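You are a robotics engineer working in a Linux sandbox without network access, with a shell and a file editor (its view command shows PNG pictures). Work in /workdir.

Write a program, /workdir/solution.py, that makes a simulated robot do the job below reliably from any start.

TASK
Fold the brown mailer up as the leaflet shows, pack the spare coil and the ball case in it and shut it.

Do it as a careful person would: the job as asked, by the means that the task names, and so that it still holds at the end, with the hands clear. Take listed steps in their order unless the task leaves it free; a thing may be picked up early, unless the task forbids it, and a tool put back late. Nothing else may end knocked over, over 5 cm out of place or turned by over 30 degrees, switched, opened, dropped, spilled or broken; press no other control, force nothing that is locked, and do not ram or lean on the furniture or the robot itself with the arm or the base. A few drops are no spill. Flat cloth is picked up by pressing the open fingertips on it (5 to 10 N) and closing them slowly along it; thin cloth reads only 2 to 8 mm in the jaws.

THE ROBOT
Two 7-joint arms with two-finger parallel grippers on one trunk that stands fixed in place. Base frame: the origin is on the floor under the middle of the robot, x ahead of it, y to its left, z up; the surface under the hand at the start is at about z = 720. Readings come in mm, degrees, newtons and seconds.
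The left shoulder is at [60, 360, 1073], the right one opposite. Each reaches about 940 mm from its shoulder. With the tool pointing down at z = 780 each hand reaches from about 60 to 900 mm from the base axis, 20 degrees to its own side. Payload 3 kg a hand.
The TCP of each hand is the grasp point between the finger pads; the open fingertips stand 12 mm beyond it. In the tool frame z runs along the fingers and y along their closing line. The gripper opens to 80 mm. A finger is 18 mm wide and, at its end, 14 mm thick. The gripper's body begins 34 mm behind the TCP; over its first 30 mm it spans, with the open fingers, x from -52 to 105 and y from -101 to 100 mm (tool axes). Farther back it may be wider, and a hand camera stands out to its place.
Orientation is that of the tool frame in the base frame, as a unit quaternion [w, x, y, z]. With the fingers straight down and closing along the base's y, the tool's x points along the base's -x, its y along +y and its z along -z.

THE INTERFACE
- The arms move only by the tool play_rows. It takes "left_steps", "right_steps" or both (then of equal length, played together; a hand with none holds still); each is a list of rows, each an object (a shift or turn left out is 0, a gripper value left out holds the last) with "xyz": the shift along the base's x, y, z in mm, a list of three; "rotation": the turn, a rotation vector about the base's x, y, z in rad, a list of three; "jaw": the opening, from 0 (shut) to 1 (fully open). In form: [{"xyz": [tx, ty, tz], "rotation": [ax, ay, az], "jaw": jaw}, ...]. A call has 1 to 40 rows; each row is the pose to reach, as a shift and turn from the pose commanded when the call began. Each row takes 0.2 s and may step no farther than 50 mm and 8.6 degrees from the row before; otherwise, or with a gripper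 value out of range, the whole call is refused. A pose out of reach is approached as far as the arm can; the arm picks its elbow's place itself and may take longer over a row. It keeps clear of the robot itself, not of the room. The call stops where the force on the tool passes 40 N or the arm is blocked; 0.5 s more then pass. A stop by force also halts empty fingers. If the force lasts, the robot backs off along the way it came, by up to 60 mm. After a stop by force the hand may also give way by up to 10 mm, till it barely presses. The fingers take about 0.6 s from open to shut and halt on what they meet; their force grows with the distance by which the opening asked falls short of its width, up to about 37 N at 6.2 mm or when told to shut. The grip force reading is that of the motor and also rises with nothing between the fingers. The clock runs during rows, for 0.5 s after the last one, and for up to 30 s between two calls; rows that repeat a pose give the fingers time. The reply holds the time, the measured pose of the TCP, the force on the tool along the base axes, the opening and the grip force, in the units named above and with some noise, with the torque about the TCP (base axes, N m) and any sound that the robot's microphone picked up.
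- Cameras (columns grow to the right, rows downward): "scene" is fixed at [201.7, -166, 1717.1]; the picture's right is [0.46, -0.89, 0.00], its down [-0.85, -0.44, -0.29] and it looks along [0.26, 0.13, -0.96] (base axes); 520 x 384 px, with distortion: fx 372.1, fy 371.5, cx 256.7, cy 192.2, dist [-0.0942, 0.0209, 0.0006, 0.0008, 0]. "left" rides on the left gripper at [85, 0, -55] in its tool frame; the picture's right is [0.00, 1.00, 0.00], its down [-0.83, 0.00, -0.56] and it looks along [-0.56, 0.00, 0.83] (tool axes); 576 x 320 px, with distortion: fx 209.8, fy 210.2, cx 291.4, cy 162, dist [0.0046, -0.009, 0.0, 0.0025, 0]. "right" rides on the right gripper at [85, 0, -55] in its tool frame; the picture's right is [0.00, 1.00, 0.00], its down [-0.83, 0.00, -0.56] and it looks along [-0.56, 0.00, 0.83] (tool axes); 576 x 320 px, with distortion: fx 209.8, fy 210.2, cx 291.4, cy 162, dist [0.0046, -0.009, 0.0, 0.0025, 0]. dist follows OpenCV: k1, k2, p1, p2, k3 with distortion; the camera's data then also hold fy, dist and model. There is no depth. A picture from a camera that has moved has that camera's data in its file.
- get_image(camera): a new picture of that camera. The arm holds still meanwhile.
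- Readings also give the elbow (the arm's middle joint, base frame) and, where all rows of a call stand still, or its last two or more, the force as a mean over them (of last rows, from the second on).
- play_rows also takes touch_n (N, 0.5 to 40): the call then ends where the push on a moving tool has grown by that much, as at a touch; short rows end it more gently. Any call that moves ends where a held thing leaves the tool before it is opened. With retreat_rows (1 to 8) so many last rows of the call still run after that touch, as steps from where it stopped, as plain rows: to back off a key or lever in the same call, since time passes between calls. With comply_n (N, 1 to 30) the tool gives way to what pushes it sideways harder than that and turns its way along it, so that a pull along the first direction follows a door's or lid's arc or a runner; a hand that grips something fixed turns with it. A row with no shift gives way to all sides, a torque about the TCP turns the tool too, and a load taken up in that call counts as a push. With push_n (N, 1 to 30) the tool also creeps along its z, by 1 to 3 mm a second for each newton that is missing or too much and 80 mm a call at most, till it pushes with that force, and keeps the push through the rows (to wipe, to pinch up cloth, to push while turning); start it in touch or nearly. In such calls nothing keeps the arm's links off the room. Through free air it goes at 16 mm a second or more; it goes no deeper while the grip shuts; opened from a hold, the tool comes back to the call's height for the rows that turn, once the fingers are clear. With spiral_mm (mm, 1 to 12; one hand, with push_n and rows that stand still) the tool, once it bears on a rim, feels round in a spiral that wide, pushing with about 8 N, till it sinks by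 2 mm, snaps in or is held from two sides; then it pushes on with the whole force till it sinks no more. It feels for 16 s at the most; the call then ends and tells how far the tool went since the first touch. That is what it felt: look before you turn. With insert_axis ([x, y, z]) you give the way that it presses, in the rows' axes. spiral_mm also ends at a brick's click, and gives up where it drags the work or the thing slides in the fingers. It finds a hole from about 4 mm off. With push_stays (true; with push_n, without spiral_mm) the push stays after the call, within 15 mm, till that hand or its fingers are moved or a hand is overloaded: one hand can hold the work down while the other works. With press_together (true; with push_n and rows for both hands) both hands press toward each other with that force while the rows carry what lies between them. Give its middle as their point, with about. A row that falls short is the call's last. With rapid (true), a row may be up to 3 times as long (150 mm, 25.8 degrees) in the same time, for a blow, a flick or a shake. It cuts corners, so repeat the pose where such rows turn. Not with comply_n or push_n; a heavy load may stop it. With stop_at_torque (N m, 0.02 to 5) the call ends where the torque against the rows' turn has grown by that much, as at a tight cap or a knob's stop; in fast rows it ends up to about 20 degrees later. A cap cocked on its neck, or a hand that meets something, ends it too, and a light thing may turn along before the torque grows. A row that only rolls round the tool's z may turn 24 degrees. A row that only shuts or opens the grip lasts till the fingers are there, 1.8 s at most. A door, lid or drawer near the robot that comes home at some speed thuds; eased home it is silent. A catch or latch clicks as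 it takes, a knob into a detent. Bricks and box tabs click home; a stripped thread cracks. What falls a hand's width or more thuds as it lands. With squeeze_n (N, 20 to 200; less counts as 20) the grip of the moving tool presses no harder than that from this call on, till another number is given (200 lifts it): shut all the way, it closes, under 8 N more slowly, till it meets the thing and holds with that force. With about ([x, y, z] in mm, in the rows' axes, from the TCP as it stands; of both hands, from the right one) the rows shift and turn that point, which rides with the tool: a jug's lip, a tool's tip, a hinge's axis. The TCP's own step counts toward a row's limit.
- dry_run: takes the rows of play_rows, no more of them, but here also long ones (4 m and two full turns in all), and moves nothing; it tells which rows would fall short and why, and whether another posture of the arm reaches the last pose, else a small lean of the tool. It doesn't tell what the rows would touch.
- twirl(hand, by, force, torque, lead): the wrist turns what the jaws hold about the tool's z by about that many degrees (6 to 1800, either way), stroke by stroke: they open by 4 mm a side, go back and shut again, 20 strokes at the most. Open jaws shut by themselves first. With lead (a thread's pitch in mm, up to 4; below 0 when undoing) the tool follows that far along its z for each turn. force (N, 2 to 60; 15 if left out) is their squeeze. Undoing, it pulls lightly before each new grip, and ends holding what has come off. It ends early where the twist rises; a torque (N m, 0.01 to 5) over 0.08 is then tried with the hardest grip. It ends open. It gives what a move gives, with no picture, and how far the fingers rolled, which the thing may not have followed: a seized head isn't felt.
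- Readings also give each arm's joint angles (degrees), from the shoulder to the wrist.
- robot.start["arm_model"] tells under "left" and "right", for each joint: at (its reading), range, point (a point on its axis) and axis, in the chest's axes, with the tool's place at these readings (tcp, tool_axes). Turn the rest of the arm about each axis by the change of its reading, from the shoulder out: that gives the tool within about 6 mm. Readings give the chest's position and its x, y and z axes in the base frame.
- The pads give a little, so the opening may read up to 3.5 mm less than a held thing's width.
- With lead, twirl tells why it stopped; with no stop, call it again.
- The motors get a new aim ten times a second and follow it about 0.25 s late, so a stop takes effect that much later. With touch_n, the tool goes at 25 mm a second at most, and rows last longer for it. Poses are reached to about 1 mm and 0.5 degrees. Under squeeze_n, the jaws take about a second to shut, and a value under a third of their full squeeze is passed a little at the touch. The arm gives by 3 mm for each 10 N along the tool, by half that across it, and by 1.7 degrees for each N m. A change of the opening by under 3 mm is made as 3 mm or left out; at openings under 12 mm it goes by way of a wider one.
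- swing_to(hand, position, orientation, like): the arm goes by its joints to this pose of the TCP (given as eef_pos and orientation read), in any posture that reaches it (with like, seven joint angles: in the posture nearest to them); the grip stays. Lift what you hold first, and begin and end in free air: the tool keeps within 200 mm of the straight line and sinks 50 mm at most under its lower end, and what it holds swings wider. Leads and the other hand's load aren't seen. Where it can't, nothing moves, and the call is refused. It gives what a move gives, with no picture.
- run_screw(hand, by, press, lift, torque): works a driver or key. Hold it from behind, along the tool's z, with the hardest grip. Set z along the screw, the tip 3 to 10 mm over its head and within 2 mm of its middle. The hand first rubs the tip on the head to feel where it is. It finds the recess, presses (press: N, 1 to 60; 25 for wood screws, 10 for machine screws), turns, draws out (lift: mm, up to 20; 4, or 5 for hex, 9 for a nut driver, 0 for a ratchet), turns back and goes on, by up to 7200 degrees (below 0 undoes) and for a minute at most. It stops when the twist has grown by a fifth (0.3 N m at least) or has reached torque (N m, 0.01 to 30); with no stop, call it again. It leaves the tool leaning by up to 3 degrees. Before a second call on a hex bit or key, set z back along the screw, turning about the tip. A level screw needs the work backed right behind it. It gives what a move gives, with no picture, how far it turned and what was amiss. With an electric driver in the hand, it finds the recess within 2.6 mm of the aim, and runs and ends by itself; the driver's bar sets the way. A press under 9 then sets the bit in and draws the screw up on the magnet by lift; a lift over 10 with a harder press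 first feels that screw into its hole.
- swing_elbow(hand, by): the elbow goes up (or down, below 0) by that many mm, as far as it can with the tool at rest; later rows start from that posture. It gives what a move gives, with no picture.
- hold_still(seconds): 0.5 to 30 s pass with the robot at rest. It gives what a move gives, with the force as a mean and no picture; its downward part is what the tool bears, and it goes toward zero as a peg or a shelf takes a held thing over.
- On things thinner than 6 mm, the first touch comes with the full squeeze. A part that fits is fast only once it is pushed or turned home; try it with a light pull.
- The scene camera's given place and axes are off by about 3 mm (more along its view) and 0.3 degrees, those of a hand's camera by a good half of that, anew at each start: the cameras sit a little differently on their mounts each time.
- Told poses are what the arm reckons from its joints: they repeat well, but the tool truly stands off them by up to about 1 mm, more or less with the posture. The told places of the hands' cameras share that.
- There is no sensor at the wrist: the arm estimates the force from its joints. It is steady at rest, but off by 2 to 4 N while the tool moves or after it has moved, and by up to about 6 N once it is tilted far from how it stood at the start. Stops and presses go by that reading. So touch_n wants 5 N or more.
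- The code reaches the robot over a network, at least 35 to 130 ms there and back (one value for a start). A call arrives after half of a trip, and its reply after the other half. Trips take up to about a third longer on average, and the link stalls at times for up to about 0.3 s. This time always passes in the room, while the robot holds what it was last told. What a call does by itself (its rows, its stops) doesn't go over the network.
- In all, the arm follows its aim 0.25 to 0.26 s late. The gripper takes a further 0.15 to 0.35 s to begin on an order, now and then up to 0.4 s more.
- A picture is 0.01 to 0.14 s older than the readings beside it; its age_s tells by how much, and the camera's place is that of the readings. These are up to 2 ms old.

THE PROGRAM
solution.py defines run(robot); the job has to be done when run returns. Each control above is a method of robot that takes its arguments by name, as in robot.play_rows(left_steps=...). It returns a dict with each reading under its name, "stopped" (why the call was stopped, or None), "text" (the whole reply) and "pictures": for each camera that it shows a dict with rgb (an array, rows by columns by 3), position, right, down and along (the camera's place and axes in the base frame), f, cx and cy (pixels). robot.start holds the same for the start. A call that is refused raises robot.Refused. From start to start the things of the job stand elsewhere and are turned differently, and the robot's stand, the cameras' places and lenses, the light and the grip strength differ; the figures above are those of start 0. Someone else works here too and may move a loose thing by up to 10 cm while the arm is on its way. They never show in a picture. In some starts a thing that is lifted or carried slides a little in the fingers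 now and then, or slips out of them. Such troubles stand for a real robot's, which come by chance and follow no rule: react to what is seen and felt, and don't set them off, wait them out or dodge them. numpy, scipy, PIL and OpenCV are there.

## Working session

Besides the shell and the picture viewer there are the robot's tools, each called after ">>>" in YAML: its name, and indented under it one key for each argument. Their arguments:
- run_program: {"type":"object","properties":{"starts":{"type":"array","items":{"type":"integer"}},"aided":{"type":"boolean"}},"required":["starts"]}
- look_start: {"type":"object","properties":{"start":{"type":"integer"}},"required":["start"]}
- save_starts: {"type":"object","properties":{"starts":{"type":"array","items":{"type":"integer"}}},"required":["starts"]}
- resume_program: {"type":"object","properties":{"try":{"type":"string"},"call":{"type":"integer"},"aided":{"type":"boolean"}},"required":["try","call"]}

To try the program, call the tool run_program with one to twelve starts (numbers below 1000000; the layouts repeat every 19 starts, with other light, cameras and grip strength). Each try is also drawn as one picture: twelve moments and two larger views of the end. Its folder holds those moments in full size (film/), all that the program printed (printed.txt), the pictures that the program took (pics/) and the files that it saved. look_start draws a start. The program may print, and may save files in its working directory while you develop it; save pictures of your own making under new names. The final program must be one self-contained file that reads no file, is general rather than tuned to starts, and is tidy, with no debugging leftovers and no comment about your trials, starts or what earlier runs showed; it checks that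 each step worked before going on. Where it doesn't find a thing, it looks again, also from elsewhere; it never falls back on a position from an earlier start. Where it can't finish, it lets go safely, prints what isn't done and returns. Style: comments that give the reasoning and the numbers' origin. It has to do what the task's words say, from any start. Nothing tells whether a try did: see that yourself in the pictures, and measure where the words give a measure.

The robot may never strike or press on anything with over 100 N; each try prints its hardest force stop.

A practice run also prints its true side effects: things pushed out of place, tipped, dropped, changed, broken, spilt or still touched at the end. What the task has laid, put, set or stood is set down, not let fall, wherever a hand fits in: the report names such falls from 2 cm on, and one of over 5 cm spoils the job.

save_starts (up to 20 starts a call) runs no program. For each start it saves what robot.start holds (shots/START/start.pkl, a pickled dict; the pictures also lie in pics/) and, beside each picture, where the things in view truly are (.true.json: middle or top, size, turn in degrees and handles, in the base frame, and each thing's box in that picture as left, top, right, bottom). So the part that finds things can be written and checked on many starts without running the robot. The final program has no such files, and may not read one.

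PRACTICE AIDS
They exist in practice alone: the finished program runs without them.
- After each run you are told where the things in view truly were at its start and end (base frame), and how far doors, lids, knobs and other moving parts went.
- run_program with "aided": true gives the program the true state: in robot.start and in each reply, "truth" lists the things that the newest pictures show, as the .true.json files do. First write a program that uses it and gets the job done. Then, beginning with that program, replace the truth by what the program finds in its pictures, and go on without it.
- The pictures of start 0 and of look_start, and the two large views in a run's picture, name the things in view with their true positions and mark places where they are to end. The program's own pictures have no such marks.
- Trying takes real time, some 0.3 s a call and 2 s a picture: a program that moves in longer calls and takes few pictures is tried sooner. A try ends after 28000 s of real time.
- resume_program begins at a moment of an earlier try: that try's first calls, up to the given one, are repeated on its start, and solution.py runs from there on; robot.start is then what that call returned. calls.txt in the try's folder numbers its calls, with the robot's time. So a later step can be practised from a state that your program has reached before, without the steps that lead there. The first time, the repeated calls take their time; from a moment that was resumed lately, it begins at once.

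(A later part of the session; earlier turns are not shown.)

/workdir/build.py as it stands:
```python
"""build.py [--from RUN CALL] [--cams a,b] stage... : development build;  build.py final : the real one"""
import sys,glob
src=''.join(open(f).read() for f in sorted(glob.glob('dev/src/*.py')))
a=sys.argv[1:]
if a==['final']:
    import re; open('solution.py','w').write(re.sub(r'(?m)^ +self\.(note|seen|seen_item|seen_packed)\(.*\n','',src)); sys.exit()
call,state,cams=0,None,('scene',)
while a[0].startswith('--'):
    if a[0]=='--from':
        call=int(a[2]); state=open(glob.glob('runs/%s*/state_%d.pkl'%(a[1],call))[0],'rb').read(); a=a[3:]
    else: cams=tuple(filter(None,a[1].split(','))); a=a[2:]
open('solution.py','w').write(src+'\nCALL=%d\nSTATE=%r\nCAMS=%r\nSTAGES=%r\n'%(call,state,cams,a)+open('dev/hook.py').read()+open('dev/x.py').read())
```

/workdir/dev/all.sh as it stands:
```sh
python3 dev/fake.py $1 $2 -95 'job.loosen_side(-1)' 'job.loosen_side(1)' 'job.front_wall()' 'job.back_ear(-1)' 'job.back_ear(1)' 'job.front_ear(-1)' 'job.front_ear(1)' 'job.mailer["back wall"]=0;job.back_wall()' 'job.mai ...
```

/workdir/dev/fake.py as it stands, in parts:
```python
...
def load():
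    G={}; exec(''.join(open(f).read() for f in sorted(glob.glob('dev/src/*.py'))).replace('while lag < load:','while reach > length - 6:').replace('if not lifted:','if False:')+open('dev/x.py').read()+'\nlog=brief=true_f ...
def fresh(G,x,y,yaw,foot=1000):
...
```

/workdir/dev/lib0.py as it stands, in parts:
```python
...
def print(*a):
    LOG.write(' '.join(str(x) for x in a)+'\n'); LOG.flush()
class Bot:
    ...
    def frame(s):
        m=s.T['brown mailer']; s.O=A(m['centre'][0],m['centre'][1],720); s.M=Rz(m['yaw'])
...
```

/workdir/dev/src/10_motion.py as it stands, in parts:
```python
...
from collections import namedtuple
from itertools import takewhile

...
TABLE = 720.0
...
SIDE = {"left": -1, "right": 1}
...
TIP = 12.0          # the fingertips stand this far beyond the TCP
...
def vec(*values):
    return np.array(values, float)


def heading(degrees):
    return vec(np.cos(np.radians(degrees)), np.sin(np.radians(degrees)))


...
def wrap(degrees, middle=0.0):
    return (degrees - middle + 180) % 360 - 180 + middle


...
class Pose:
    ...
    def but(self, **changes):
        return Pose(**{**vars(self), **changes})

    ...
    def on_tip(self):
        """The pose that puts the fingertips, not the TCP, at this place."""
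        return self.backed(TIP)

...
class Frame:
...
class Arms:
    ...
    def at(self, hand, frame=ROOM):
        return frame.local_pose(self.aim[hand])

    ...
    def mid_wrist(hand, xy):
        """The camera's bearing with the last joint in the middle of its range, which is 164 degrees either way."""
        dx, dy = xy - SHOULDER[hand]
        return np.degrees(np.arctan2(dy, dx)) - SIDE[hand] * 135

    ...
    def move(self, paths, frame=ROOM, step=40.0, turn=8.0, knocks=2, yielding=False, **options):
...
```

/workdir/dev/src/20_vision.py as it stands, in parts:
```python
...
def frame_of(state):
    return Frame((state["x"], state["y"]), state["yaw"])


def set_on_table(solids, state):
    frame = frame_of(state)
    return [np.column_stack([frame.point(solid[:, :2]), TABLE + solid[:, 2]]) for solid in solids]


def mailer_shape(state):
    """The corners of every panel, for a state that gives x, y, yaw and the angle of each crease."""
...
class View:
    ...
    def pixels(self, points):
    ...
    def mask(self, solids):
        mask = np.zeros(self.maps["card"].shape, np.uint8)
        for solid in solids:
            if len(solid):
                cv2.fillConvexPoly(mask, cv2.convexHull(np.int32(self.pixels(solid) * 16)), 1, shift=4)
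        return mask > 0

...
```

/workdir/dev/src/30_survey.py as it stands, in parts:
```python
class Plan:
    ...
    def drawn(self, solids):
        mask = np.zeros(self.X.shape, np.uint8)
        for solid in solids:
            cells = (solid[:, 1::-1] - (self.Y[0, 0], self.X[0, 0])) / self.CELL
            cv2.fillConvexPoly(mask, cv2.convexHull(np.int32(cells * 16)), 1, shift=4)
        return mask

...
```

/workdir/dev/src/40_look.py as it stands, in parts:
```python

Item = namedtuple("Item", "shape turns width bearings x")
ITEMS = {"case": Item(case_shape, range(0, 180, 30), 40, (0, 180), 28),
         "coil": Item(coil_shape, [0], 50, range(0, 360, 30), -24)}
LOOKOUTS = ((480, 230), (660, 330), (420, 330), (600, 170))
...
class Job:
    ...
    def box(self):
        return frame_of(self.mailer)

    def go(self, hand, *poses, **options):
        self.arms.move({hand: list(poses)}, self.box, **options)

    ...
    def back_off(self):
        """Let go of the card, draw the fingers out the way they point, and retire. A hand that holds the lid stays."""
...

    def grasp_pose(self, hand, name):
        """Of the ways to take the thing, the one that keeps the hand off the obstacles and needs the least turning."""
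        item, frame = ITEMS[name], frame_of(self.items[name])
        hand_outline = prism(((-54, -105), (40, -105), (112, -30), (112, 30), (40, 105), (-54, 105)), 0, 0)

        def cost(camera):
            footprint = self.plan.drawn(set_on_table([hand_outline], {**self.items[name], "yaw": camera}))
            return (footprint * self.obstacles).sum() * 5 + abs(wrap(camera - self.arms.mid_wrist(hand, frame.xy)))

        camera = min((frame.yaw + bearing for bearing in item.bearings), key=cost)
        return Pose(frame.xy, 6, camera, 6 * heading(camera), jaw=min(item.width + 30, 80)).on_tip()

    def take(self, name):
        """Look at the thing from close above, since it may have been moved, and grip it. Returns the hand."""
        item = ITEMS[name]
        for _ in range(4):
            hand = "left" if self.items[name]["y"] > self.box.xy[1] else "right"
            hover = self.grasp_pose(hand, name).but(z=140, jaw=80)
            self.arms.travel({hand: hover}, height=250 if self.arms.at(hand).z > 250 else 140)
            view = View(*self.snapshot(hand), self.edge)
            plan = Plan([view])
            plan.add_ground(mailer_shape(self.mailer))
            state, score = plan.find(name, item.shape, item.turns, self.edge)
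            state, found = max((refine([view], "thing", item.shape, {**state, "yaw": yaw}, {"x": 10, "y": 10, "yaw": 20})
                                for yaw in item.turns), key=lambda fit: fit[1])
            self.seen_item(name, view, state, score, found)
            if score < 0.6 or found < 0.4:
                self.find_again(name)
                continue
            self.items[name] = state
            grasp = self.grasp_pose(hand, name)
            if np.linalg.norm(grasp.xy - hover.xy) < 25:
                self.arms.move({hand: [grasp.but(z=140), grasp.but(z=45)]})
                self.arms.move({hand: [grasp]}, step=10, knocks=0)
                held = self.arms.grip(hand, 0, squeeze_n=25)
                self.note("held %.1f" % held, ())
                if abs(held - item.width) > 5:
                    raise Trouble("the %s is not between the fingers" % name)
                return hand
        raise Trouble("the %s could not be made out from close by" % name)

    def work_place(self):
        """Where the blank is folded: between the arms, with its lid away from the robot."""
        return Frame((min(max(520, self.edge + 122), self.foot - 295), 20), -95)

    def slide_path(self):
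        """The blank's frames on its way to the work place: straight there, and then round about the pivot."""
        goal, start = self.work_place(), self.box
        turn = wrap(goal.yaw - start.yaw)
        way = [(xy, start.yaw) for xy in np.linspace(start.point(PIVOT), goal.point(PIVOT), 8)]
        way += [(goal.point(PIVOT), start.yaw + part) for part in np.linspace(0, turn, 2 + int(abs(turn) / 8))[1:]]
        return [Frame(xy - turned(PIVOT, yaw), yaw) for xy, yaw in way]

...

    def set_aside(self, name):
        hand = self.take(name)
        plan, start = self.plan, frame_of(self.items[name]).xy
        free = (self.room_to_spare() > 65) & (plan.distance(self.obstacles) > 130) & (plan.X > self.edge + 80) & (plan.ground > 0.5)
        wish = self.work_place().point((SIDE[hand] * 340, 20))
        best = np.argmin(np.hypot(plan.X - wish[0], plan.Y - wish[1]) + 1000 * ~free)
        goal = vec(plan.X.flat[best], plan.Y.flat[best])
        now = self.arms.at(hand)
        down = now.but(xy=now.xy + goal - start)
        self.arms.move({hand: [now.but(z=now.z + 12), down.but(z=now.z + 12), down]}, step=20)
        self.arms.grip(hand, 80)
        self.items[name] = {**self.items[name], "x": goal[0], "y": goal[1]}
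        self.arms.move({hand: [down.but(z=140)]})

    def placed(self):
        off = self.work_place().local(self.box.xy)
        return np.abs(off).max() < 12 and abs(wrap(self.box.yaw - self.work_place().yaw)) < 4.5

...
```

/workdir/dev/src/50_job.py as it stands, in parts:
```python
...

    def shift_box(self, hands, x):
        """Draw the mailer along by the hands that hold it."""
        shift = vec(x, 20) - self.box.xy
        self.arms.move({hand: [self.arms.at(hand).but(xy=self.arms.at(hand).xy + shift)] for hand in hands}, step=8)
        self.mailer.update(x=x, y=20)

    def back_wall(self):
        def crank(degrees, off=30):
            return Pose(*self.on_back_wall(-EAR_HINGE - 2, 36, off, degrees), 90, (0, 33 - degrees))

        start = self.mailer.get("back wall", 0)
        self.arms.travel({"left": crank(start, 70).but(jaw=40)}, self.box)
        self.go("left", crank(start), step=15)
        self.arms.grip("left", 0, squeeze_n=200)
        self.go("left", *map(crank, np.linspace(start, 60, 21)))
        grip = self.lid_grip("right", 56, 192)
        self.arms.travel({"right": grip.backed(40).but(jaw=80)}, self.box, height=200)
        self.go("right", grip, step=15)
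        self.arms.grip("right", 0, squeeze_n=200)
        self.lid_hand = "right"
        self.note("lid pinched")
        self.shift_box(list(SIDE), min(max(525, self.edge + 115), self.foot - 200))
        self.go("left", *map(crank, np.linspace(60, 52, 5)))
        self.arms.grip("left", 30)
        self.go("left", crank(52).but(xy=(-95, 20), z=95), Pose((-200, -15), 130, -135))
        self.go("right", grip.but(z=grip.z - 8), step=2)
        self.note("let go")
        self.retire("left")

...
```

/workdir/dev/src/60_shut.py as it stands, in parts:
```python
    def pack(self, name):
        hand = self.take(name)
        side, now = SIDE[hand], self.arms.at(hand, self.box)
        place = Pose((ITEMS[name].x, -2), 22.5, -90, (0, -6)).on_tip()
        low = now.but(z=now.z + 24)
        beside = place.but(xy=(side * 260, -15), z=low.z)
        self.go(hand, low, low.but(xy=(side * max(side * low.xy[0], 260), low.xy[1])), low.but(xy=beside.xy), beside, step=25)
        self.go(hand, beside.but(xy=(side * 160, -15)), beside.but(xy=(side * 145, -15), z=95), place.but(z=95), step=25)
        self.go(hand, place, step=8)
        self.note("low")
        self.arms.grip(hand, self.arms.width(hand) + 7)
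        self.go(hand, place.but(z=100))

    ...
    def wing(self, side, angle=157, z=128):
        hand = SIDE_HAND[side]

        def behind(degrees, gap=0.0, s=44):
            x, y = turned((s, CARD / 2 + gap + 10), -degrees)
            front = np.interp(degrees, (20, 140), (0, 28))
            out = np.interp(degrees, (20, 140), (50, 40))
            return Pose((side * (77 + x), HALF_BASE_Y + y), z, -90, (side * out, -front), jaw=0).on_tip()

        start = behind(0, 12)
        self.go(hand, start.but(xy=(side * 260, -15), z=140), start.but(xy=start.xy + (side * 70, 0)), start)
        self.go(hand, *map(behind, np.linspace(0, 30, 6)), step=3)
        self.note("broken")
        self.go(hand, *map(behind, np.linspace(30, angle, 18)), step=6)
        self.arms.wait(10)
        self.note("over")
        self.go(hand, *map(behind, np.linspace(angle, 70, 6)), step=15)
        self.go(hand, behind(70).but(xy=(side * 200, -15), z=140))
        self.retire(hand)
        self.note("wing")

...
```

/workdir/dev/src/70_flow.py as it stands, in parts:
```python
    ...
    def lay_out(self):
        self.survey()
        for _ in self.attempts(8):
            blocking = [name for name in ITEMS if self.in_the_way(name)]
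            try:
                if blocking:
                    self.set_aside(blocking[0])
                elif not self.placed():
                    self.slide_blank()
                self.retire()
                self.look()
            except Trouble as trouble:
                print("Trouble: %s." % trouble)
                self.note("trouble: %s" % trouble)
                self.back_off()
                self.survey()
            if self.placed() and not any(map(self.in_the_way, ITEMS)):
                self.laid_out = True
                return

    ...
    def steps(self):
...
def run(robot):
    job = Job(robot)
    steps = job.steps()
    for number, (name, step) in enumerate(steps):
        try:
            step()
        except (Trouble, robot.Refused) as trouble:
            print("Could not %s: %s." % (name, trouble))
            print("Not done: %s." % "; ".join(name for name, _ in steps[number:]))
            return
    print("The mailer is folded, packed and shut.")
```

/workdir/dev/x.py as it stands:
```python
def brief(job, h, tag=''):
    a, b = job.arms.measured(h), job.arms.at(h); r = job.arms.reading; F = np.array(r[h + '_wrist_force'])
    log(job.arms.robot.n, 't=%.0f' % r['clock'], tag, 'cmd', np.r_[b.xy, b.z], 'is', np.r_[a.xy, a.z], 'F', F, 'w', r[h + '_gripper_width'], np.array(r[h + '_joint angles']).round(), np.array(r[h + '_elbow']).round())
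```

```bash
cd /workdir && cat > dev/ed.py <<'E'
def sub(p,*pairs):
    p='/workdir/dev/src/'+p; s=open(p).read()
    for a,b in pairs:
        assert s.count(a)==1,(p,a,s.count(a)); s=s.replace(a,b)
    open(p,'w').write(s)
E
python3 - <<'E'
import sys; sys.path.insert(0,'dev'); from ed import sub
sub('40_look.py',
('''Item = namedtuple("Item", "shape turns width bearings x")
ITEMS = {"case": Item(case_shape, range(0, 180, 30), 40, (0, 180), 28),
         "coil": Item(coil_shape, [0], 50, range(0, 360, 30), -24)}''',
'''Item = namedtuple("Item", "shape turns widths x")
ITEMS = {"case": Item(case_shape, range(0, 180, 30), {0: 40, 90: 56, 180: 40, 270: 56}, 28),
         "coil": Item(coil_shape, [0], dict.fromkeys(range(0, 360, 30), 50), -24)}'''),
('''    def grasp_pose(self, hand, name):
        """Of the ways to take the thing, the one that keeps the hand off the obstacles and needs the least turning."""''',
'''    def grasp_pose(self, hand, name):
        """Of the ways to take the thing, the one that keeps the hand off the obstacles, is narrow and needs little turning."""'''),
('''        def cost(camera):
            footprint = self.plan.drawn(set_on_table([hand_outline], {**self.items[name], "yaw": camera}))
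            return (footprint * self.obstacles).sum() * 5 + abs(wrap(camera - self.arms.mid_wrist(hand, frame.xy)))

        camera = min((frame.yaw + bearing for bearing in item.bearings), key=cost)
        return Pose(frame.xy, 6, camera, 6 * heading(camera), jaw=min(item.width + 30, 80)).on_tip()
''','''        tall = self.obstacles | self.plan.drawn([solid for solid in mailer_shape(self.mailer) if solid[:, 2].max() > TABLE + 45])

        def cost(bearing):
            camera = frame.yaw + bearing
            footprint = self.plan.drawn(set_on_table([hand_outline], {**self.items[name], "yaw": camera}))
            return 15 * (footprint * tall).sum() + 10 * item.widths[bearing] + abs(wrap(camera - self.arms.mid_wrist(hand, frame.xy)))

        bearing = min(item.widths, key=cost)
        camera, width = frame.yaw + bearing, item.widths[bearing]
        return Pose(frame.xy, 6, camera, 6 * heading(camera), jaw=min(width + 30, 80)).on_tip(), width
'''),
('''self.grasp_pose(hand, name).but(z=140, jaw=80)''','''self.grasp_pose(hand, name)[0].but(z=140, jaw=80)'''),
('''            grasp = self.grasp_pose(hand, name)''','''            grasp, width = self.grasp_pose(hand, name)'''),
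('abs(held - item.width) > 5','abs(held - width) > 5'),
('self.foot - 295), 20), -95)','self.foot - 295), 20), -92)'),
('''        turn = wrap(goal.yaw - start.yaw)
''','''        turn = wrap(goal.yaw - start.yaw)
        turn += np.clip(turn, -2.5, 2.5)  # by so much the blank trails the fingers, which have some play in their nooks
'''),
('self.work_place().yaw)) < 4.5','self.work_place().yaw)) < 3.5'),
('''    def set_aside(self, name):
        hand = self.take(name)
        plan, start = self.plan, frame_of(self.items[name]).xy
''','''    def set_aside(self, name, hand):
        """Carry the held thing to the nearest free spot beside the work place, and set it down."""
        plan, now = self.plan, self.arms.at(hand)
'''),
('''        now = self.arms.at(hand)
        down = now.but(xy=now.xy + goal - start)
        self.arms.move({hand: [now.but(z=now.z + 12), down.but(z=now.z + 12), down]}, step=20)
''','''        down = now.but(xy=goal, z=6 + TIP)
        self.arms.move({hand: [now.but(z=now.z + 12), down.but(z=now.z + 12), down.but(z=down.z + 12)]}, step=20)
        self.arms.move({hand: [down]}, step=6)
'''))
sub('50_job.py',
('''    def shift_box(self, hands, x):
        """Draw the mailer along by the hands that hold it."""
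        shift = vec(x, 20) - self.box.xy
        self.arms.move({hand: [self.arms.at(hand).but(xy=self.arms.at(hand).xy + shift)] for hand in hands}, step=8)
        self.mailer.update(x=x, y=20)
''','''    def shift_box(self):
        """With the lid off the table the box needs less room, so both hands draw it to where the arms work best."""
        goal = Frame((min(max(525, self.edge + 115), self.foot - 200), 20), self.work_place().yaw)
        self.arms.move({hand: [self.arms.at(hand, self.box)] for hand in SIDE}, goal, step=8)
        self.mailer.update(x=goal.xy[0], y=goal.xy[1], yaw=goal.yaw)
'''),
('''self.shift_box(list(SIDE), min(max(525, self.edge + 115), self.foot - 200))''','self.shift_box()'))
sub('60_shut.py',
('''        side, now = SIDE[hand], self.arms.at(hand, self.box)
''','''        if self.arms.width(hand) > min(ITEMS[name].widths.values()) + 5:
            return self.set_aside(name, hand)  # held by its ends, the fingers would not fit in the box
        side, now = SIDE[hand], self.arms.at(hand, self.box)
'''),
('''z=95), place.but(z=95), step=25)
        self.go(hand, place, step=8)
''','''z=98), place.but(z=98), step=25)
        try:
            self.go(hand, place, step=8, knocks=0)
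        except Trouble:
            if self.arms.width(hand) > 20:
                self.go(hand, place.but(z=98), step=10)
                self.set_aside(name, hand)
            raise
'''),
('start.but(xy=(side * 260, -15), z=140)','start.but(xy=(side * 225, -15), z=140)'))
sub('70_flow.py',('self.set_aside(blocking[0])','self.set_aside(blocking[0], self.take(blocking[0]))'),
('''            print("Not done: %s." % "; ".join(name for name, _ in steps[number:]))
''','''            print("Not done: %s." % "; ".join(name for name, _ in steps[number:]))
            job.lid_hand = None
            with suppress(Trouble, robot.Refused):
                job.back_off()
'''))
sub('10_motion.py',('from itertools','from contextlib import suppress\nfrom itertools'))
E
grep -n "place = Pose" -B3 -A16 dev/src/60_shut.py; cat dev/smoke.py | head -30
```

```text
4-        if self.arms.width(hand) > min(ITEMS[name].widths.values()) + 5:
5-            return self.set_aside(name, hand)  # held by its ends, the fingers would not fit in the box
6-        side, now = SIDE[hand], self.arms.at(hand, self.box)
7:        place = Pose((ITEMS[name].x, -2), 22.5, -90, (0, -6)).on_tip()
8-        low = now.but(z=now.z + 24)
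9-        beside = place.but(xy=(side * 260, -15), z=low.z)
10-        self.go(hand, low, low.but(xy=(side * max(side * low.xy[0], 260), low.xy[1])), low.but(xy=beside.xy), beside, step=25)
11-        self.go(hand, beside.but(xy=(side * 160, -15)), beside.but(xy=(side * 145, -15), z=98), place.but(z=98), step=25)
12-        try:
13-            self.go(hand, place, step=8, knocks=0)
14-        except Trouble:
15-            if self.arms.width(hand) > 20:
16-                self.go(hand, place.but(z=98), step=10)
17-                self.set_aside(name, hand)
18-            raise
19-        self.note("low")
20-        self.arms.grip(hand, self.arms.width(hand) + 7)
21-        self.go(hand, place.but(z=100))
22-
23-    def is_packed(self, name):
"""offline smoke test with drawn pictures: python3 dev/smoke.py  (runs the current solution.py dev build)"""
import sys,os,pickle,numpy as np,cv2; sys.path.insert(0,'dev'); from scipy.spatial.transform import Rotation as Rot
st=pickle.load(open('shots/4/start.pkl','rb')); code=open('solution.py').read(); os.makedirs('/tmp/sm',exist_ok=True); os.chdir('/tmp/sm')
G={}; exec(code,G); H=('left','right')
class R:
    class Refused(Exception): pass
    def __init__(s): s.start=st; s.c={h:(np.array(st[h+'_eef_pos']),Rot.from_quat(np.roll(st[h+'_orientation'],-1))) for h in H}; s.w=dict.fromkeys(H,80); s.t=0
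    def reply(s):
        r={'stopped':None,'text':'','clock':s.t}
        for h in H:
            p,q=s.c[h]; r.update({h+'_eef_pos':p,h+'_orientation':np.roll(q.as_quat(),1),h+'_gripper_width':s.w[h] or (40 if h=='right' else 50),h+'_wrist_force':[0,0,0],h+'_joint angles':[0]*7,h+'_elbow':[0]*3})
        return r
    def swing_to(s,hand,position,orientation,like): s.c[hand]=(np.array(position),Rot.from_quat(np.roll(orientation,-1))); return s.reply()
    def hold_still(s,seconds): s.t+=seconds; return s.reply()
    def play_rows(s,**k):
        for h in H:
            for r in k.get(h+'_steps',[]): s.w[h]=r.get('jaw',s.w[h]/80)*80; s.t+=.2
            if h+'_steps' in k: r=k[h+'_steps'][-1]; s.c[h]=(s.c[h][0]+r['xyz'],Rot.from_rotvec(r['rotation'])*s.c[h][1])
        return s.reply()
    def get_image(s,camera):
        if camera=='scene': return {'pictures':st['pictures']}
        p,q=s.c[camera]; c={**st['pictures'][camera],'position':p+q.apply([85,0,-55]),'right':q.apply([0,1,0]),'down':q.apply([-.829,0,-.559]),'along':q.apply([-.559,0,.829])}
        v=G['View'](c); im=np.zeros((320,576,3),np.uint8)+np.uint8(200); job=JOB[0]; pr=G['prism']
        for x in range(300,1000,50):
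            for y in range(-550,600,50):
                so=pr([(x,y),(x+51,y),(x+51,y+51),(x,y+51)],720,720)
                if v.depth(so).min()>50 and not(x>=790 and abs(y)<200): im[v.mask([so])]=(85,112,95)
        im[v.mask(G['mailer_shape'](job.mailer or dict(x=593,y=95,yaw=88)))]=(125,115,85)
        im[v.mask(G['coil_shape'](job.items.get('coil',dict(x=722,y=269,yaw=0))))]=(40,42,42)
        im[v.mask(G['case_shape'](job.items.get('case',dict(x=458,y=-235,yaw=-19))))]=(160,80,40)
```

```bash
cd /workdir && sed -i 's/-95/-92/' dev/all.sh && python3 build.py '0:11' && timeout 500 python3 dev/smoke.py 2>&1 | tail -8; tail -5 /tmp/sm/log.txt | cut -c1-200; sh dev/all.sh 385 20 | cut -c1-100 | sed -E 's/,[0-9]+\)/)/g'
```

```text
   ! 116 ['']
   ! 118 ['']
120 t=149 LOOK 0.99 (498 24 -95) liw=3/?
TROUBLE it did not work in 3 tries
123 t=149 trouble:  || 
Trouble: the flap's edge is not where it was seen.
Trouble: the flap's edge is not where it was seen.
Trouble: the flap's edge is not where it was seen.
   ! 116 ['']
   ! 118 ['']
120 t=149 LOOK 0.99 (498 24 -95) liw=3/?
TROUBLE it did not work in 3 tries
123 t=149 trouble:  || 
base x 385
loosen_side(-1)        gap(84,hub/hub) lim(9,lq4) elb(-355) wall-393 leaf(184,palm) q3 17 t
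loosen_side(1)         gap(78,hub/hub) lim(9,rq4) elb(-356) wall-393 leaf(187,palm) q3 2
front_wall()           gap(11,cam/cam) lim(17,rq4) elb(-355) wall-393 leaf(77,cam) q3 45
back_ear(-1)           gap(20,hub/hub) lim(27,lq4) elb(-355) wall-393 leaf(123,palm) q3 
back_ear(1)            gap(32,hub/l7) lim(28,rq4) elb(-375) wall-403 leaf(121,palm) q3 4
front_ear(-1)          gap(25,palm/hub) lim(9,lq4) elb(-355) wall-393 leaf(173,palm) q3
front_ear(1)           gap(37,hub/palm) lim(13,rq4) elb(-355) wall-393 leaf(164,palm,111
mailer["back wall"]=0; gap(103,cam/fing) lim(11,lq6) elb(-355) wall-393 leaf(20,palm,135
mailer["back wall"]=90 gap(107,hub/cam) lim(18,lq4) elb(-291) wall-316 leaf(20,palm)
raise_side(-1)         gap(12,l7/cam) lim(21,lq4) elb(-290) wall-304 leaf(191,fing) 
roll_side(-1)          gap(13,hub/palm) lim(18,lq4) elb(-290) wall-304 leaf(179,fing,162
hold_lid("left")       gap(181,hub/hub) lim(17,rq4) elb(-355) wall-393 leaf(184,palm,186
raise_side(1)          gap(13,palm/l7) lim(20,rq4) elb(-355) wall-393 leaf(184,palm)
roll_side(1)           gap(44,palm/hub) lim(18,rq4) elb(-381) wall-417 leaf(184,fing,200
hold_lid("right",30,19 gap(164,hub/hub) lim(18,lq4) elb(-355) wall-393 leaf(184,palm,215
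wing(-1)               gap(35,palm/palm) lim(16,lq4) elb(-278) wall-291 leaf(149,palm,22
hold_lid("left",30,198 gap(165,hub/hub) lim(17,rq4) elb(-355) wall-393 leaf(188,palm,242
wing(1)                gap(35,palm/palm) lim(13,rq5) elb(-359) wall-437 leaf(163,palm,24
hold_lid(None)         gap(180,hub/hub) lim(18,lq4) elb(-355) wall-393 leaf(188,palm,251
bend_flap("left")      gap(63,hub/hub) lim(18,lq4) elb(-355) wall-393 leaf(198,palm)
shut("left")           gap(96,hub/cam) lim(18,lq4) elb(-355) wall-393 leaf(118,palm)
```

>>> run_program:
  starts: [17,7,16]
  aided: true

```text
start 17: the program ran to its end; ended at 409 s after 221 calls; force stops 0; side effects: none; picture: runs/068_start17/film.png
truly, at the start (base frame, mm): brown mailer middle [377.0, 141.0, 721.0], turned -85.0 degrees; spare coil middle [579.0, 300.0, 729.0], turned -76.0 degrees; brown mailer inside top [381.0, 141.0, 723.0], turned -85.0 degrees; ball case middle [642.0, -284.0, 729.0], turned 172.0 degrees; brown mailer left lid wing middle [531.0, 255.0, 721.0], turned to 0.0 degrees (shut 90.0, open 0.0); brown mailer left back ear middle [448.0, 256.0, 721.0], turned to 0.0 degrees (shut 90.0, open 0.0); brown mailer lid middle [541.0, 157.0, 721.0], turned to -0.0 degrees (shut 90.0, open 0.0); brown mailer back wall middle [460.0, 149.0, 721.0], turned to -0.0 degrees (shut 90.0, open 0.0); brown mailer left outer wall middle [366.0, 259.0, 721.0], turned to -0.0 degrees (shut 90.0, open 0.0); brown mailer left wall top middle [362.0, 293.0, 721.0], turned to 0.0 degrees (shut 90.0, open 0.0); brown mailer left inner wall middle [359.0, 326.0, 721.0], turned to 0.0 degrees (shut 90.0, open 0.0); brown mailer tuck flap middle [618.0, 164.0, 721.0], turned to -0.0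 degrees (shut 90.0, open 0.0); brown mailer left front ear middle [285.0, 241.0, 721.0], turned to -0.0 degrees (shut 90.0, open 0.0); brown mailer right lid wing middle [550.0, 58.0, 721.0], turned to 0.0 degrees (shut 90.0, open 0.0); brown mailer right back ear middle [468.0, 41.0, 721.0], turned to 0.0 degrees (shut 90.0, open 0.0); brown mailer right inner wall middle [395.0, -44.0, 721.0], turned to 0.0 degrees (shut 90.0, open 0.0)
truly, at the end (base frame, mm): brown mailer middle [391.0, 19.0, 722.0], turned -91.0 degrees; spare coil middle [471.0, 365.0, 729.0], turned -76.0 degrees; brown mailer inside top [395.0, 19.0, 723.0], turned -91.0 degrees; ball case middle [642.0, -284.0, 729.0], turned 172.0 degrees; brown mailer right inner wall middle [387.0, -163.0, 736.0], turned to 27.9 degrees (shut 90.0, open 0.0); brown mailer left inner wall middle [395.0, 201.0, 736.0], turned to 29.0 degrees (shut 90.0, open 0.0); brown mailer right back ear middle [471.0, -69.0, 745.0], turned to 86.6 degrees (shut 90.0, open 0.0); brown mailer left back ear middle [474.0, 103.0, 745.0], turned to 86.5 degrees (shut 90.0, open 0.0); brown mailer right lid wing middle [553.0, -84.0, 722.0], turned to 0.2 degrees (shut 90.0, open 0.0); brown mailer left lid wing middle [557.0, 115.0, 722.0], turned to 0.2 degrees (shut 90.0, open 0.0); brown mailer right wall top middle [388.0, -134.0, 722.0], turned to 1.3 degrees (shut 90.0, open 0.0); brown mailer left wall top middle [394.0, 172.0, 722.0], turned to -0.4 degrees (shut 90.0, open 0.0); brown mailer right outer wall middle [388.0, -100.0, 722.0], turned to -0.0 degrees (shut 90.0, open 0.0); brown mailer left front ear middle [354.0, 104.0, 756.0], turned to 92.5 degrees (shut 90.0, open 0.0); brown mailer left outer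 wall middle [393.0, 138.0, 722.0], turned to 0.1 degrees (shut 90.0, open 0.0); brown mailer right front ear middle [321.0, -86.0, 747.0], turned to -18.6 degrees (shut 90.0, open 0.0)
truly, parts that move: brown mailer left lid wing turns from 90 (shut) to 0 (open) degrees: 0 at the start, 0 to 0.3 on the way, 0.2 at the end; brown mailer left back ear turns from 90 (shut) to 0 (open) degrees: 0 at the start, 0 to 146.4 on the way, 86.5 at the end; brown mailer lid turns from 90 (shut) to 0 (open) degrees: -0 at the start, -0 to 0.1 on the way, 0 at the end; brown mailer back wall turns from 90 (shut) to 0 (open) degrees: -0 at the start, -0 to 0.2 on the way, 0 at the end; brown mailer left outer wall turns from 90 (shut) to 0 (open) degrees: -0 at the start, -0.1 to 0.5 on the way, 0.1 at the end; brown mailer left wall top turns from 90 (shut) to 0 (open) degrees: 0 at the start, -0.4 to 4.2 on the way, -0.4 at the end; brown mailer left inner wall turns from 90 (shut) to 0 (open) degrees: 0 at the start, 0 to 56.9 on the way, 29 at the end; brown mailer tuck flap turns from 90 (shut) to 0 (open) degrees: -0 at the start, -0 to -0 on the way, -0 at the end

start 7: the program ran to its end; ended at 437 s after 229 calls; force stops 0; side effects: spares flap is still touched; spares left side is still touched; picture: runs/068_start7/film.png
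truly, at the start (base frame, mm): brown mailer middle [521.0, 25.0, 721.0], turned -95.0 degrees; spare coil middle [614.0, 223.0, 729.0], turned -171.0 degrees; brown mailer inside top [525.0, 25.0, 723.0], turned -95.0 degrees; ball case middle [662.0, -241.0, 729.0], turned -132.0 degrees; brown mailer left wall top middle [535.0, 177.0, 721.0], turned to 0.0 degrees (shut 90.0, open 0.0); brown mailer left inner wall middle [538.0, 210.0, 721.0], turned to 0.0 degrees (shut 90.0, open 0.0); brown mailer left outer wall middle [532.0, 144.0, 721.0], turned to -0.0 degrees (shut 90.0, open 0.0); brown mailer left back ear middle [612.0, 125.0, 721.0], turned to 0.0 degrees (shut 90.0, open 0.0); brown mailer left front ear middle [450.0, 140.0, 721.0], turned to -0.0 degrees (shut 90.0, open 0.0); brown mailer left lid wing middle [694.0, 109.0, 721.0], turned to 0.0 degrees (shut 90.0, open 0.0); brown mailer right inner wall middle [504.0, -160.0, 721.0], turned to 0.0 degrees (shut 90.0, open 0.0); brown mailer right wall top middle [507.0, -127.0, 721.0], turned to 0.0 degrees (shut 90.0, open 0.0); brown mailer back wall middle [604.0, 18.0, 721.0], turned to -0.0 degrees (shut 90.0, open 0.0); brown mailer right outer wall middle [510.0, -93.0, 721.0], turned to -0.0 degrees (shut 90.0, open 0.0); brown mailer front wall middle [439.0, 33.0, 721.0], turned to 0.0 degrees (shut 90.0, open 0.0); brown mailer right back ear middle [592.0, -90.0, 721.0], turned to 0.0 degrees (shut 90.0, open 0.0)
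truly, at the end (base frame, mm): brown mailer middle [502.0, 23.0, 722.0], turned -92.0 degrees; spare coil middle [550.0, 362.0, 729.0], turned -171.0 degrees; brown mailer inside top [506.0, 23.0, 724.0], turned -92.0 degrees; ball case middle [531.0, -318.0, 729.0], turned -132.0 degrees; brown mailer left wall top middle [507.0, 176.0, 721.0], turned to 2.2 degrees (shut 90.0, open 0.0); brown mailer left outer wall middle [506.0, 142.0, 721.0], turned to 0.4 degrees (shut 90.0, open 0.0); brown mailer left inner wall middle [508.0, 205.0, 737.0], turned to 29.1 degrees (shut 90.0, open 0.0); brown mailer tuck flap middle [543.0, 23.0, 911.0], turned to -6.0 degrees (shut 90.0, open 0.0); brown mailer left front ear middle [474.0, 113.0, 751.0], turned to 80.4 degrees (shut 90.0, open 0.0); brown mailer left back ear middle [535.0, 108.0, 751.0], turned to 86.7 degrees (shut 90.0, open 0.0); brown mailer right lid wing middle [546.0, -77.0, 835.0], turned to 0.3 degrees (shut 90.0, open 0.0); brown mailer lid middle [550.0, 22.0, 834.0], turned to 8.4 degrees (shut 90.0, open 0.0); brown mailer left lid wing middle [553.0, 122.0, 833.0], turned to 0.4 degrees (shut 90.0, open 0.0); brown mailer back wall middle [555.0, 22.0, 753.0], turned to 88.6 degrees (shut 90.0, open 0.0); brown mailer front wall middle [448.0, 25.0, 752.0], turned to 87.6 degrees (shut 90.0, open 0.0); brown mailer right back ear middle [529.0, -64.0, 753.0], turned to 85.8 degrees (shut 90.0, open 0.0)
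truly, parts that move: brown mailer left wall top turns from 90 (shut) to 0 (open) degrees: 0 at the start, -0.3 to 4.9 on the way, 2.2 at the end; brown mailer left inner wall turns from 90 (shut) to 0 (open) degrees: 0 at the start, 0 to 57.4 on the way, 29.1 at the end; brown mailer left outer wall turns from 90 (shut) to 0 (open) degrees: -0 at the start, -4.1 to 1.1 on the way, 0.4 at the end; brown mailer left back ear turns from 90 (shut) to 0 (open) degrees: 0 at the start, 0 to 145.9 on the way, 86.7 at the end; brown mailer left front ear turns from 90 (shut) to 0 (open) degrees: -0 at the start, -32.1 to 136 on the way, 80.4 at the end; brown mailer left lid wing turns from 90 (shut) to 0 (open) degrees: 0 at the start, 0 to 0.4 on the way, 0.4 at the end; brown mailer right inner wall turns from 90 (shut) to 0 (open) degrees: 0 at the start, 0 to 56.5 on the way, 28.6 at the end; brown mailer right wall top turns from 90 (shut) to 0 (open) degrees: 0 at the start, -0.3 to 4.5 on the way, 0.9 at the end

start 16: the program ran to its end; ended at 492 s after 245 calls; force stops 0; side effects: none; picture: runs/068_start16/film.png
truly, at the start (base frame, mm): brown mailer middle [635.0, -32.0, 721.0], turned 71.0 degrees; spare coil middle [893.0, 382.0, 729.0], turned 63.0 degrees; brown mailer inside top [631.0, -31.0, 723.0], turned 71.0 degrees; ball case middle [795.0, -177.0, 729.0], turned -162.0 degrees; brown mailer left inner wall middle [574.0, -208.0, 721.0], turned to 0.0 degrees (shut 90.0, open 0.0); brown mailer left wall top middle [585.0, -177.0, 721.0], turned to 0.0 degrees (shut 90.0, open 0.0); brown mailer left back ear middle [523.0, -108.0, 721.0], turned to 0.0 degrees (shut 90.0, open 0.0); brown mailer left outer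 wall middle [596.0, -145.0, 721.0], turned to -0.0 degrees (shut 90.0, open 0.0); brown mailer left lid wing middle [447.0, -72.0, 721.0], turned to 0.0 degrees (shut 90.0, open 0.0); brown mailer left front ear middle [677.0, -161.0, 721.0], turned to -0.0 degrees (shut 90.0, open 0.0); brown mailer back wall middle [557.0, -5.0, 721.0], turned to -0.0 degrees (shut 90.0, open 0.0); brown mailer lid middle [480.0, 22.0, 721.0], turned to -0.0 degrees (shut 90.0, open 0.0); brown mailer front wall middle [713.0, -59.0, 721.0], turned to 0.0 degrees (shut 90.0, open 0.0); brown mailer tuck flap middle [407.0, 47.0, 721.0], turned to -0.0 degrees (shut 90.0, open 0.0)
truly, at the end (base frame, mm): brown mailer middle [592.0, 25.0, 740.0], turned -92.0 degrees; spare coil middle [893.0, 382.0, 729.0], turned 63.0 degrees; brown mailer inside top [596.0, 25.0, 740.0], turned -92.0 degrees; ball case middle [583.0, -319.0, 729.0], turned -162.0 degrees; brown mailer left front ear middle [570.0, 115.0, 787.0], turned to 79.5 degrees (shut 90.0, open 0.0); brown mailer left outer wall middle [595.0, 144.0, 741.0], turned to 0.3 degrees (shut 90.0, open 0.0); brown mailer left back ear middle [672.0, 109.0, 745.0], turned to 86.2 degrees (shut 90.0, open 0.0); brown mailer left wall top middle [597.0, 178.0, 741.0], turned to 0.8 degrees (shut 90.0, open 0.0); brown mailer left inner wall middle [603.0, 207.0, 755.0], turned to 29.1 degrees (shut 90.0, open 0.0); brown mailer front wall middle [545.0, 26.0, 789.0], turned to 73.1 degrees (shut 90.0, open 0.0); brown mailer back wall middle [671.0, 22.0, 722.0], turned to 21.3 degrees (shut 90.0, open 0.0); brown mailer left lid wing middle [756.0, 119.0, 722.0], turned to 0.3 degrees (shut 90.0, open 0.0); brown mailer right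 front ear middle [565.0, -58.0, 787.0], turned to 92.6 degrees (shut 90.0, open 0.0); brown mailer lid middle [753.0, 20.0, 722.0], turned to -0.9 degrees (shut 90.0, open 0.0); brown mailer right back ear middle [667.0, -64.0, 745.0], turned to 86.3 degrees (shut 90.0, open 0.0); brown mailer right lid wing middle [750.0, -79.0, 722.0], turned to 0.2 degrees (shut 90.0, open 0.0)
truly, parts that move: brown mailer left inner wall turns from 90 (shut) to 0 (open) degrees: 0 at the start, 0 to 57.5 on the way, 29.1 at the end; brown mailer left wall top turns from 90 (shut) to 0 (open) degrees: 0 at the start, -0.2 to 3.7 on the way, 0.8 at the end; brown mailer left back ear turns from 90 (shut) to 0 (open) degrees: 0 at the start, 0 to 145.5 on the way, 86.2 at the end; brown mailer left outer wall turns from 90 (shut) to 0 (open) degrees: -0 at the start, -0.2 to 0.3 on the way, 0.3 at the end; brown mailer left lid wing turns from 90 (shut) to 0 (open) degrees: 0 at the start, 0 to 0.3 on the way, 0.3 at the end; brown mailer left front ear turns from 90 (shut) to 0 (open) degrees: -0 at the start, -27.9 to 135.7 on the way, 79.5 at the end; brown mailer back wall turns from 90 (shut) to 0 (open) degrees: -0 at the start, -0 to 58.7 on the way, 21.3 at the end; brown mailer lid turns from 90 (shut) to 0 (open) degrees: -0 at the start, -0.9 to 0.1 on the way, -0.9 at the end
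Trouble: a hand could not reach its place.
```

```bash
cd /workdir && for s in 17 7 16; do echo "## $s"; grep -E "LOOK|ITEM|PACKED|TROUBLE|rouble|!|==" runs/068_start$s/log.txt | cut -c1-200 | sed -n '/after 2/,$p' | head -8;  tail -22 runs/068_start$s/log.txt | cut -c1-250; done
```

```text
## 17
== call 106 after 2
134 t=245 LOOK 1.01 (392 20 -91) err(0.2 -0.0 0.1) lbe=90/87
161 t=300 LOOK 1.02 (393 20 -91) err(0.4 -0.7 0.1) rbe=89/87
180 t=336 LOOK 1.01 (392 20 -91) err(0.4 -0.6 0.1) lfe=33/81
199 t=372 LOOK 0.99 (391 20 -91) err(1.5 -0.0 0.1) lfe=40/91
218 t=408 LOOK 0.99 (391 20 -91) err(1.2 -0.2 0.1) lfe=47/92
TROUBLE it did not work in 3 tries
221 t=408 trouble: box(1 0 0)  || 
== call 106 after 2
115 t=205 loaded -2.0: box(0 0 0)  || l(-141 78 13) e(-6 0 0) F(-15 1 2) w0 | r(46 78 17) e(3 0 9) F(10 -6 24) w50 | 
118 t=214 lift: box(0 0 0) lbe=46 || l(-126 78 48) e(-4 0 4) F(-13 -3 12) w0 | r(47 79 17) e(3 1 9) F(10 -5 24) w50 | 
124 t=233 over: box(0 0 0) lbe=146 || l(-72 78 28) e(0 0 0) F(-1 2 2) w0 | r(47 79 17) e(0 1 9) F(2 -2 22) w50 | 
127 t=237 back ear: box(0 0 0) lbe=87 || l(-132 78 71) e(-1 0 0) F(1 2 -1) w0 | r(46 79 17) e(0 1 9) F(2 -2 22) w50 | 
134 t=245 LOOK 1.01 (392 20 -91) err(0.2 -0.0 0.1) lbe=90/87
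142 t=261 loaded 0.2: box(0 0 0)  || l(-46 78 18) e(-3 0 9) F(-7 -5 25) w50 | r(143 78 13) e(6 0 0) F(16 1 0) w0 | 
145 t=269 lift: box(0 0 0) rbe=46 || l(-46 79 18) e(-3 1 9) F(-7 -4 24) w50 | r(128 78 48) e(4 0 4) F(15 -3 13) w0 | 
151 t=289 over: box(0 0 0) rbe=146 || l(-46 79 18) e(0 1 9) F(0 -2 24) w50 | r(74 78 28) e(0 0 0) F(0 2 1) w0 | 
154 t=292 back ear: box(0 0 0) rbe=87 || l(-46 79 18) e(0 1 9) F(1 -1 23) w50 | r(134 78 71) e(1 0 0) F(1 0 -2) w0 | 
161 t=300 LOOK 1.02 (393 20 -91) err(0.4 -0.7 0.1) rbe=89/87
169 t=323 over: box(0 -1 0) lfe=136 || l(-57 -29 42) e(0 0 2) F(-1 2 7) w3 | r(143 25 17) e(0 0 7) F(-1 -2 21) w50 | 
173 t=328 front ear: box(0 -1 0) lfe=81 || l(-89 -17 110) e(-1 0 0) F(1 0 -1) w25 | r(143 26 17) e(0 1 7) F(0 -2 22) w50 | 
180 t=336 LOOK 1.01 (392 20 -91) err(0.4 -0.6 0.1) lfe=33/81
188 t=360 over: box(0 -1 0) fw=72 lfe=153 || l(-57 -29 41) e(0 0 1) F(-1 3 0) w0 | r(143 25 16) e(0 0 7) F(-1 -4 22) w50 | 
192 t=364 front ear: box(0 -1 0) fw=74 lfe=91 || l(-90 -17 109) e(-1 0 -1) F(0 0 1) w25 | r(143 25 17) e(0 0 7) F(0 -4 21) w50 | 
199 t=372 LOOK 0.99 (391 20 -91) err(1.5 -0.0 0.1) lfe=40/91
207 t=396 over: box(1 0 0) fw=72 lfe=154 || l(-57 -30 40) e(0 0 0) F(0 1 2) w0 | r(143 25 16) e(0 0 7) F(-2 -2 21) w50 | 
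211 t=400 front ear: box(1 0 0) lfe=93 || l(-89 -17 110) e(0 -1 0) F(1 1 -1) w25 | r(143 25 16) e(0 0 7) F(-1 -1 20) w50 | 
218 t=408 LOOK 0.99 (391 20 -91) err(1.2 -0.2 0.1) lfe=47/92
TROUBLE it did not work in 3 tries
221 t=408 trouble: box(1 0 0)  || 
## 7
== call 109 after 2
137 t=247 LOOK 1.03 (531 23 265) err(0.3 -1.1 0.3) lbe=89/87
165 t=304 LOOK 1.02 (533 24 265) err(-0.1 -1.0 0.1) rbe=89/86
184 t=344 LOOK 1.01 (533 24 265) err(0.4 -1.4 0.3) lfe=80/81
203 t=384 LOOK 1.01 (534 24 265) err(0.3 -0.4 -0.0) rfe=80/80
== call 203 after 3
221 t=416 LOOK 1.09 (501 26 -92) err(2.2 0.1 -0.2) bw=47/38
155 t=293 over: box(-1 2 0) rbe=145 || l(-47 81 18) e(-1 3 12) F(-1 -4 24) w50 | r(73 78 28) e(0 0 1) F(1 0 2) w0 | 
158 t=296 back ear: box(-1 2 0) rbe=86 || l(-47 81 18) e(-1 3 12) F(0 -3 23) w50 | r(133 79 71) e(1 1 0) F(-1 0 1) w0 | 
165 t=304 LOOK 1.02 (533 24 265) err(-0.1 -1.0 0.1) rbe=89/86
173 t=331 over: box(0 0 0) lfe=136 || l(-57 -28 42) e(0 1 2) F(4 3 3) w3 | r(142 26 17) e(-1 1 9) F(-2 -5 22) w50 | 
177 t=336 front ear: box(0 0 0) lfe=81 || l(-89 -16 110) e(0 1 0) F(1 1 2) w25 | r(142 26 17) e(-1 1 9) F(-2 -3 22) w50 | 
184 t=344 LOOK 1.01 (533 24 265) err(0.4 -1.4 0.3) lfe=80/81
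192 t=370 over: box(0 1 0) rfe=135 || l(-143 27 17) e(0 2 10) F(0 -5 23) w50 | r(60 -28 42) e(2 1 2) F(6 1 4) w3 | 
196 t=375 front ear: box(0 1 0) rfe=80 || l(-143 27 17) e(0 2 10) F(0 -5 24) w50 | r(89 -16 110) e(0 0 0) F(0 -1 0) w25 | 
203 t=384 LOOK 1.01 (534 24 265) err(0.3 -0.4 -0.0) rfe=80/80
== call 203 after 3
211 t=401 lid pinched: box(-2 -5 0) bw=55 lbe=90 || l(-86 45 49) e(1 0 2) F(1 0 5) w3 | r(48 159 161) e(0 -1 1) F(-2 0 2) w3 | 
217 t=412 let go: box(-3 -24 0) z4 tilt4 bw=38 lbe=87 l=6 tf=7 || l(-200 -14 130) e(0 1 0) F(1 -1 0) w30 | r(48 159 152) e(0 -1 0) F(-2 -1 3) w3 | 
221 t=416 LOOK 1.09 (501 26 -92) err(2.2 0.1 -0.2) bw=47/38
224 t=422 held: box(3 1 0) z5 tilt0 bw=43 low=-4 lwt=5 || l(-140 1 18) e(0 1 9) F(1 -7 27) w50 | r(53 183 152) e(-1 -1 -1) F(-2 -1 2) w3 | 
  File "solution.py", line 871, in stand_back_wall
    self.retire("left")
    ~~~~~~~~~~~^^^^^^^^
  File "solution.py", line 520, in retire
    round_the_lid = [Pose((side * 240, -15), 160, -90 + side * 45)] * (self.mailer.get("back wall", 0) > 20)
                    ~~~~~~~~~~~~~~~~~~~~~~~~~~~~~~~~~~~~~~~~~~~~~~~~^~~~~~~~~~~~~~~~~~~~~~~~~~~~~~~~~~~~~~~~
TypeError: can't multiply sequence by non-int of type 'numpy.bool'

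## 16
== call 120 after 2
148 t=291 LOOK 1.02 (587 22 -93) err(1.3 -0.4 -0.4) lbe=88/86
177 t=349 LOOK 1.01 (590 24 -92) err(0.6 -0.9 0.4) rbe=87/86
196 t=392 LOOK 0.99 (590 24 -92) err(1.5 -0.0 0.4) lfe=79/80
215 t=432 LOOK 1.01 (592 24 -92) err(1.3 0.3 -0.0) rfe=2/80
234 t=472 LOOK 1.00 (592 24 -92) err(1.2 0.5 0.1) rfe=85/93
== call 234 after 3
   ! 239 ['right hand out of reach, approached as far as the arm can: row 9 (row 9: the arm is stretched; short by 9.0 mm and 2.0 degrees)']
141 t=281 back ear: box(1 1 -1) lbe=86 || l(-132 78 71) e(0 0 0) F(1 0 -2) w0 | r(46 81 17) e(0 3 12) F(0 -5 21) w50 | 
148 t=291 LOOK 1.02 (587 22 -93) err(1.3 -0.4 -0.4) lbe=88/86
158 t=310 loaded -0.9: box(0 3 0)  || l(-48 81 17) e(-4 3 12) F(-7 -5 21) w50 | r(142 80 13) e(9 2 0) F(16 1 1) w0 | 
161 t=318 lift: box(-1 3 1) rbe=48 || l(-48 81 17) e(-5 3 12) F(-7 -4 20) w50 | r(126 80 49) e(5 2 7) F(12 -3 12) w0 | 
167 t=338 over: box(-1 3 1) rbe=146 || l(-48 81 17) e(-1 3 12) F(-2 -3 20) w50 | r(73 78 27) e(0 0 0) F(-2 -2 0) w0 | 
170 t=342 back ear: box(-1 3 1) rbe=86 || l(-48 81 17) e(-1 3 12) F(1 0 18) w50 | r(133 78 71) e(1 0 0) F(-2 0 0) w0 | 
177 t=349 LOOK 1.01 (590 24 -92) err(0.6 -0.9 0.4) rbe=87/86
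185 t=378 over: box(1 0 0) lfe=136 || l(-58 -29 42) e(0 1 2) F(0 2 1) w4 | r(142 27 17) e(-1 2 10) F(-1 -6 21) w50 | 
189 t=383 front ear: box(1 0 0) lfe=80 || l(-89 -16 110) e(0 1 0) F(3 -1 -1) w25 | r(142 27 17) e(-1 2 10) F(-1 -6 21) w50 | 
196 t=392 LOOK 0.99 (590 24 -92) err(1.5 -0.0 0.4) lfe=79/80
204 t=419 over: box(1 3 0) rfe=135 || l(-144 27 17) e(-1 2 10) F(-2 -5 18) w52 | r(61 -28 42) e(4 2 2) F(8 -1 3) w4 | 
208 t=424 front ear: box(1 2 0) rfe=80 || l(-144 27 17) e(-1 2 10) F(-2 -4 17) w52 | r(89 -17 110) e(1 0 0) F(-1 1 -1) w25 | 
215 t=432 LOOK 1.01 (592 24 -92) err(1.3 0.3 -0.0) rfe=2/80
223 t=459 over: box(1 1 0) fw=72 rfe=156 || l(-143 26 17) e(0 1 10) F(1 -5 20) w52 | r(57 -29 40) e(0 0 0) F(0 2 -1) w0 | 
227 t=464 front ear: box(1 1 0) rfe=93 || l(-143 26 16) e(0 1 10) F(1 -4 18) w52 | r(89 -17 110) e(0 0 0) F(-2 2 1) w25 | 
234 t=472 LOOK 1.00 (592 24 -92) err(1.2 0.5 0.1) rfe=85/93
== call 234 after 3
   ! 239 ['right hand out of reach, approached as far as the arm can: row 9 (row 9: the arm is stretched; short by 9.0 mm and 2.0 degrees)']
240 t=487 trouble: a hand could not reach its place: box(-1 0 0) bw=59 lbe=90 || l(-87 44 48) e(0 0 0) F(2 0 -2) w3 | r(78 171 204) e(0 0 0) F(-4 -1 1) w80 | 
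   ! 242 ['right hand out of reach, approached as far as the arm can: row 4 (row 4: the arm is stretched; short by 8.0 mm and 0.0 degrees)']
TROUBLE a hand could not reach its place
245 t=491 trouble: box(-1 0 0) z19 tilt21 bw=21 lbe=86 || l(-87 24 88) e(0 0 0) F(2 0 -2) w22 | r(85 174 210) e(0 0 0) F(-5 -1 0) w80 | 
```

```bash
cd /workdir && cat > dev/see.py <<'E'
"""see.py FILE.pkl [guess expr]: draw a stored look with the fitted outline"""
import sys,pickle,glob,numpy as np,cv2
G={}; exec(''.join(open(f).read() for f in sorted(glob.glob('dev/src/*.py'))),G)
rows=[]
for fn in sys.argv[1:]:
    snaps,edge,mailer,guesses,T=pickle.load(open(fn,'rb'))
    views=[G['View'](*s,edge) for s in snaps]
    st=G['search'](views,mailer,guesses,1)
    tr=dict(mailer); m=T.get('brown mailer')
    if m: tr.update(x=m['centre'][0],y=m['centre'][1],yaw=m['yaw'])
    for k in G['CREASES']:
        t=T.get(k.replace(' wing',' lid wing'),{}).get('now')
        if t is not None: tr[k]=t
    for g in guesses:
        so=G['mailer_shape']({**st,**g}); print({k[:14]:v for k,v in g.items()},[int(v.maps['card'][v.mask(so)].sum()) for v in views])
    ims=[]
    for v in views:
        so=G['mailer_shape'](tr); px=v.pixels(np.vstack(so)); c=px.mean(0); im=cv2.resize(v.camera['rgb'][...,::-1],None,fx=3,fy=3,interpolation=cv2.INTER_CUBIC)
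        for s in so: cv2.polylines(im,[cv2.convexHull(np.int32((v.pixels(s)+.5)*3))],True,(255,255,0),1)
        x0=int(np.clip(c[0]*3-375,0,576*3-750)); y0=int(np.clip(c[1]*3-330,0,960-660)); ims.append(im[y0:y0+660,x0:x0+750])
    while len(ims)<2: ims.append(ims[0]*0)
    rows.append(np.hstack(ims))
cv2.imwrite('a.png',np.vstack(rows))
E
python3 dev/see.py runs/068_start17/look_180.pkl runs/068_start16/look_215.pkl
```

```text
{'left front ear': 80} [11996, 13108]
{'left front ear': 40} [11997, 13108]
{'left front ear': 20} [12006, 13108]
{'left front ear': 0} [11870, 13108]
{'left front ear': -20} [11636, 13054]
{'right front ea': 80} [11349, 11111]
{'right front ea': 40} [11348, 11111]
{'right front ea': 20} [11345, 11114]
{'right front ea': 0} [11331, 11149]
{'right front ea': -20} [11270, 10982]
```

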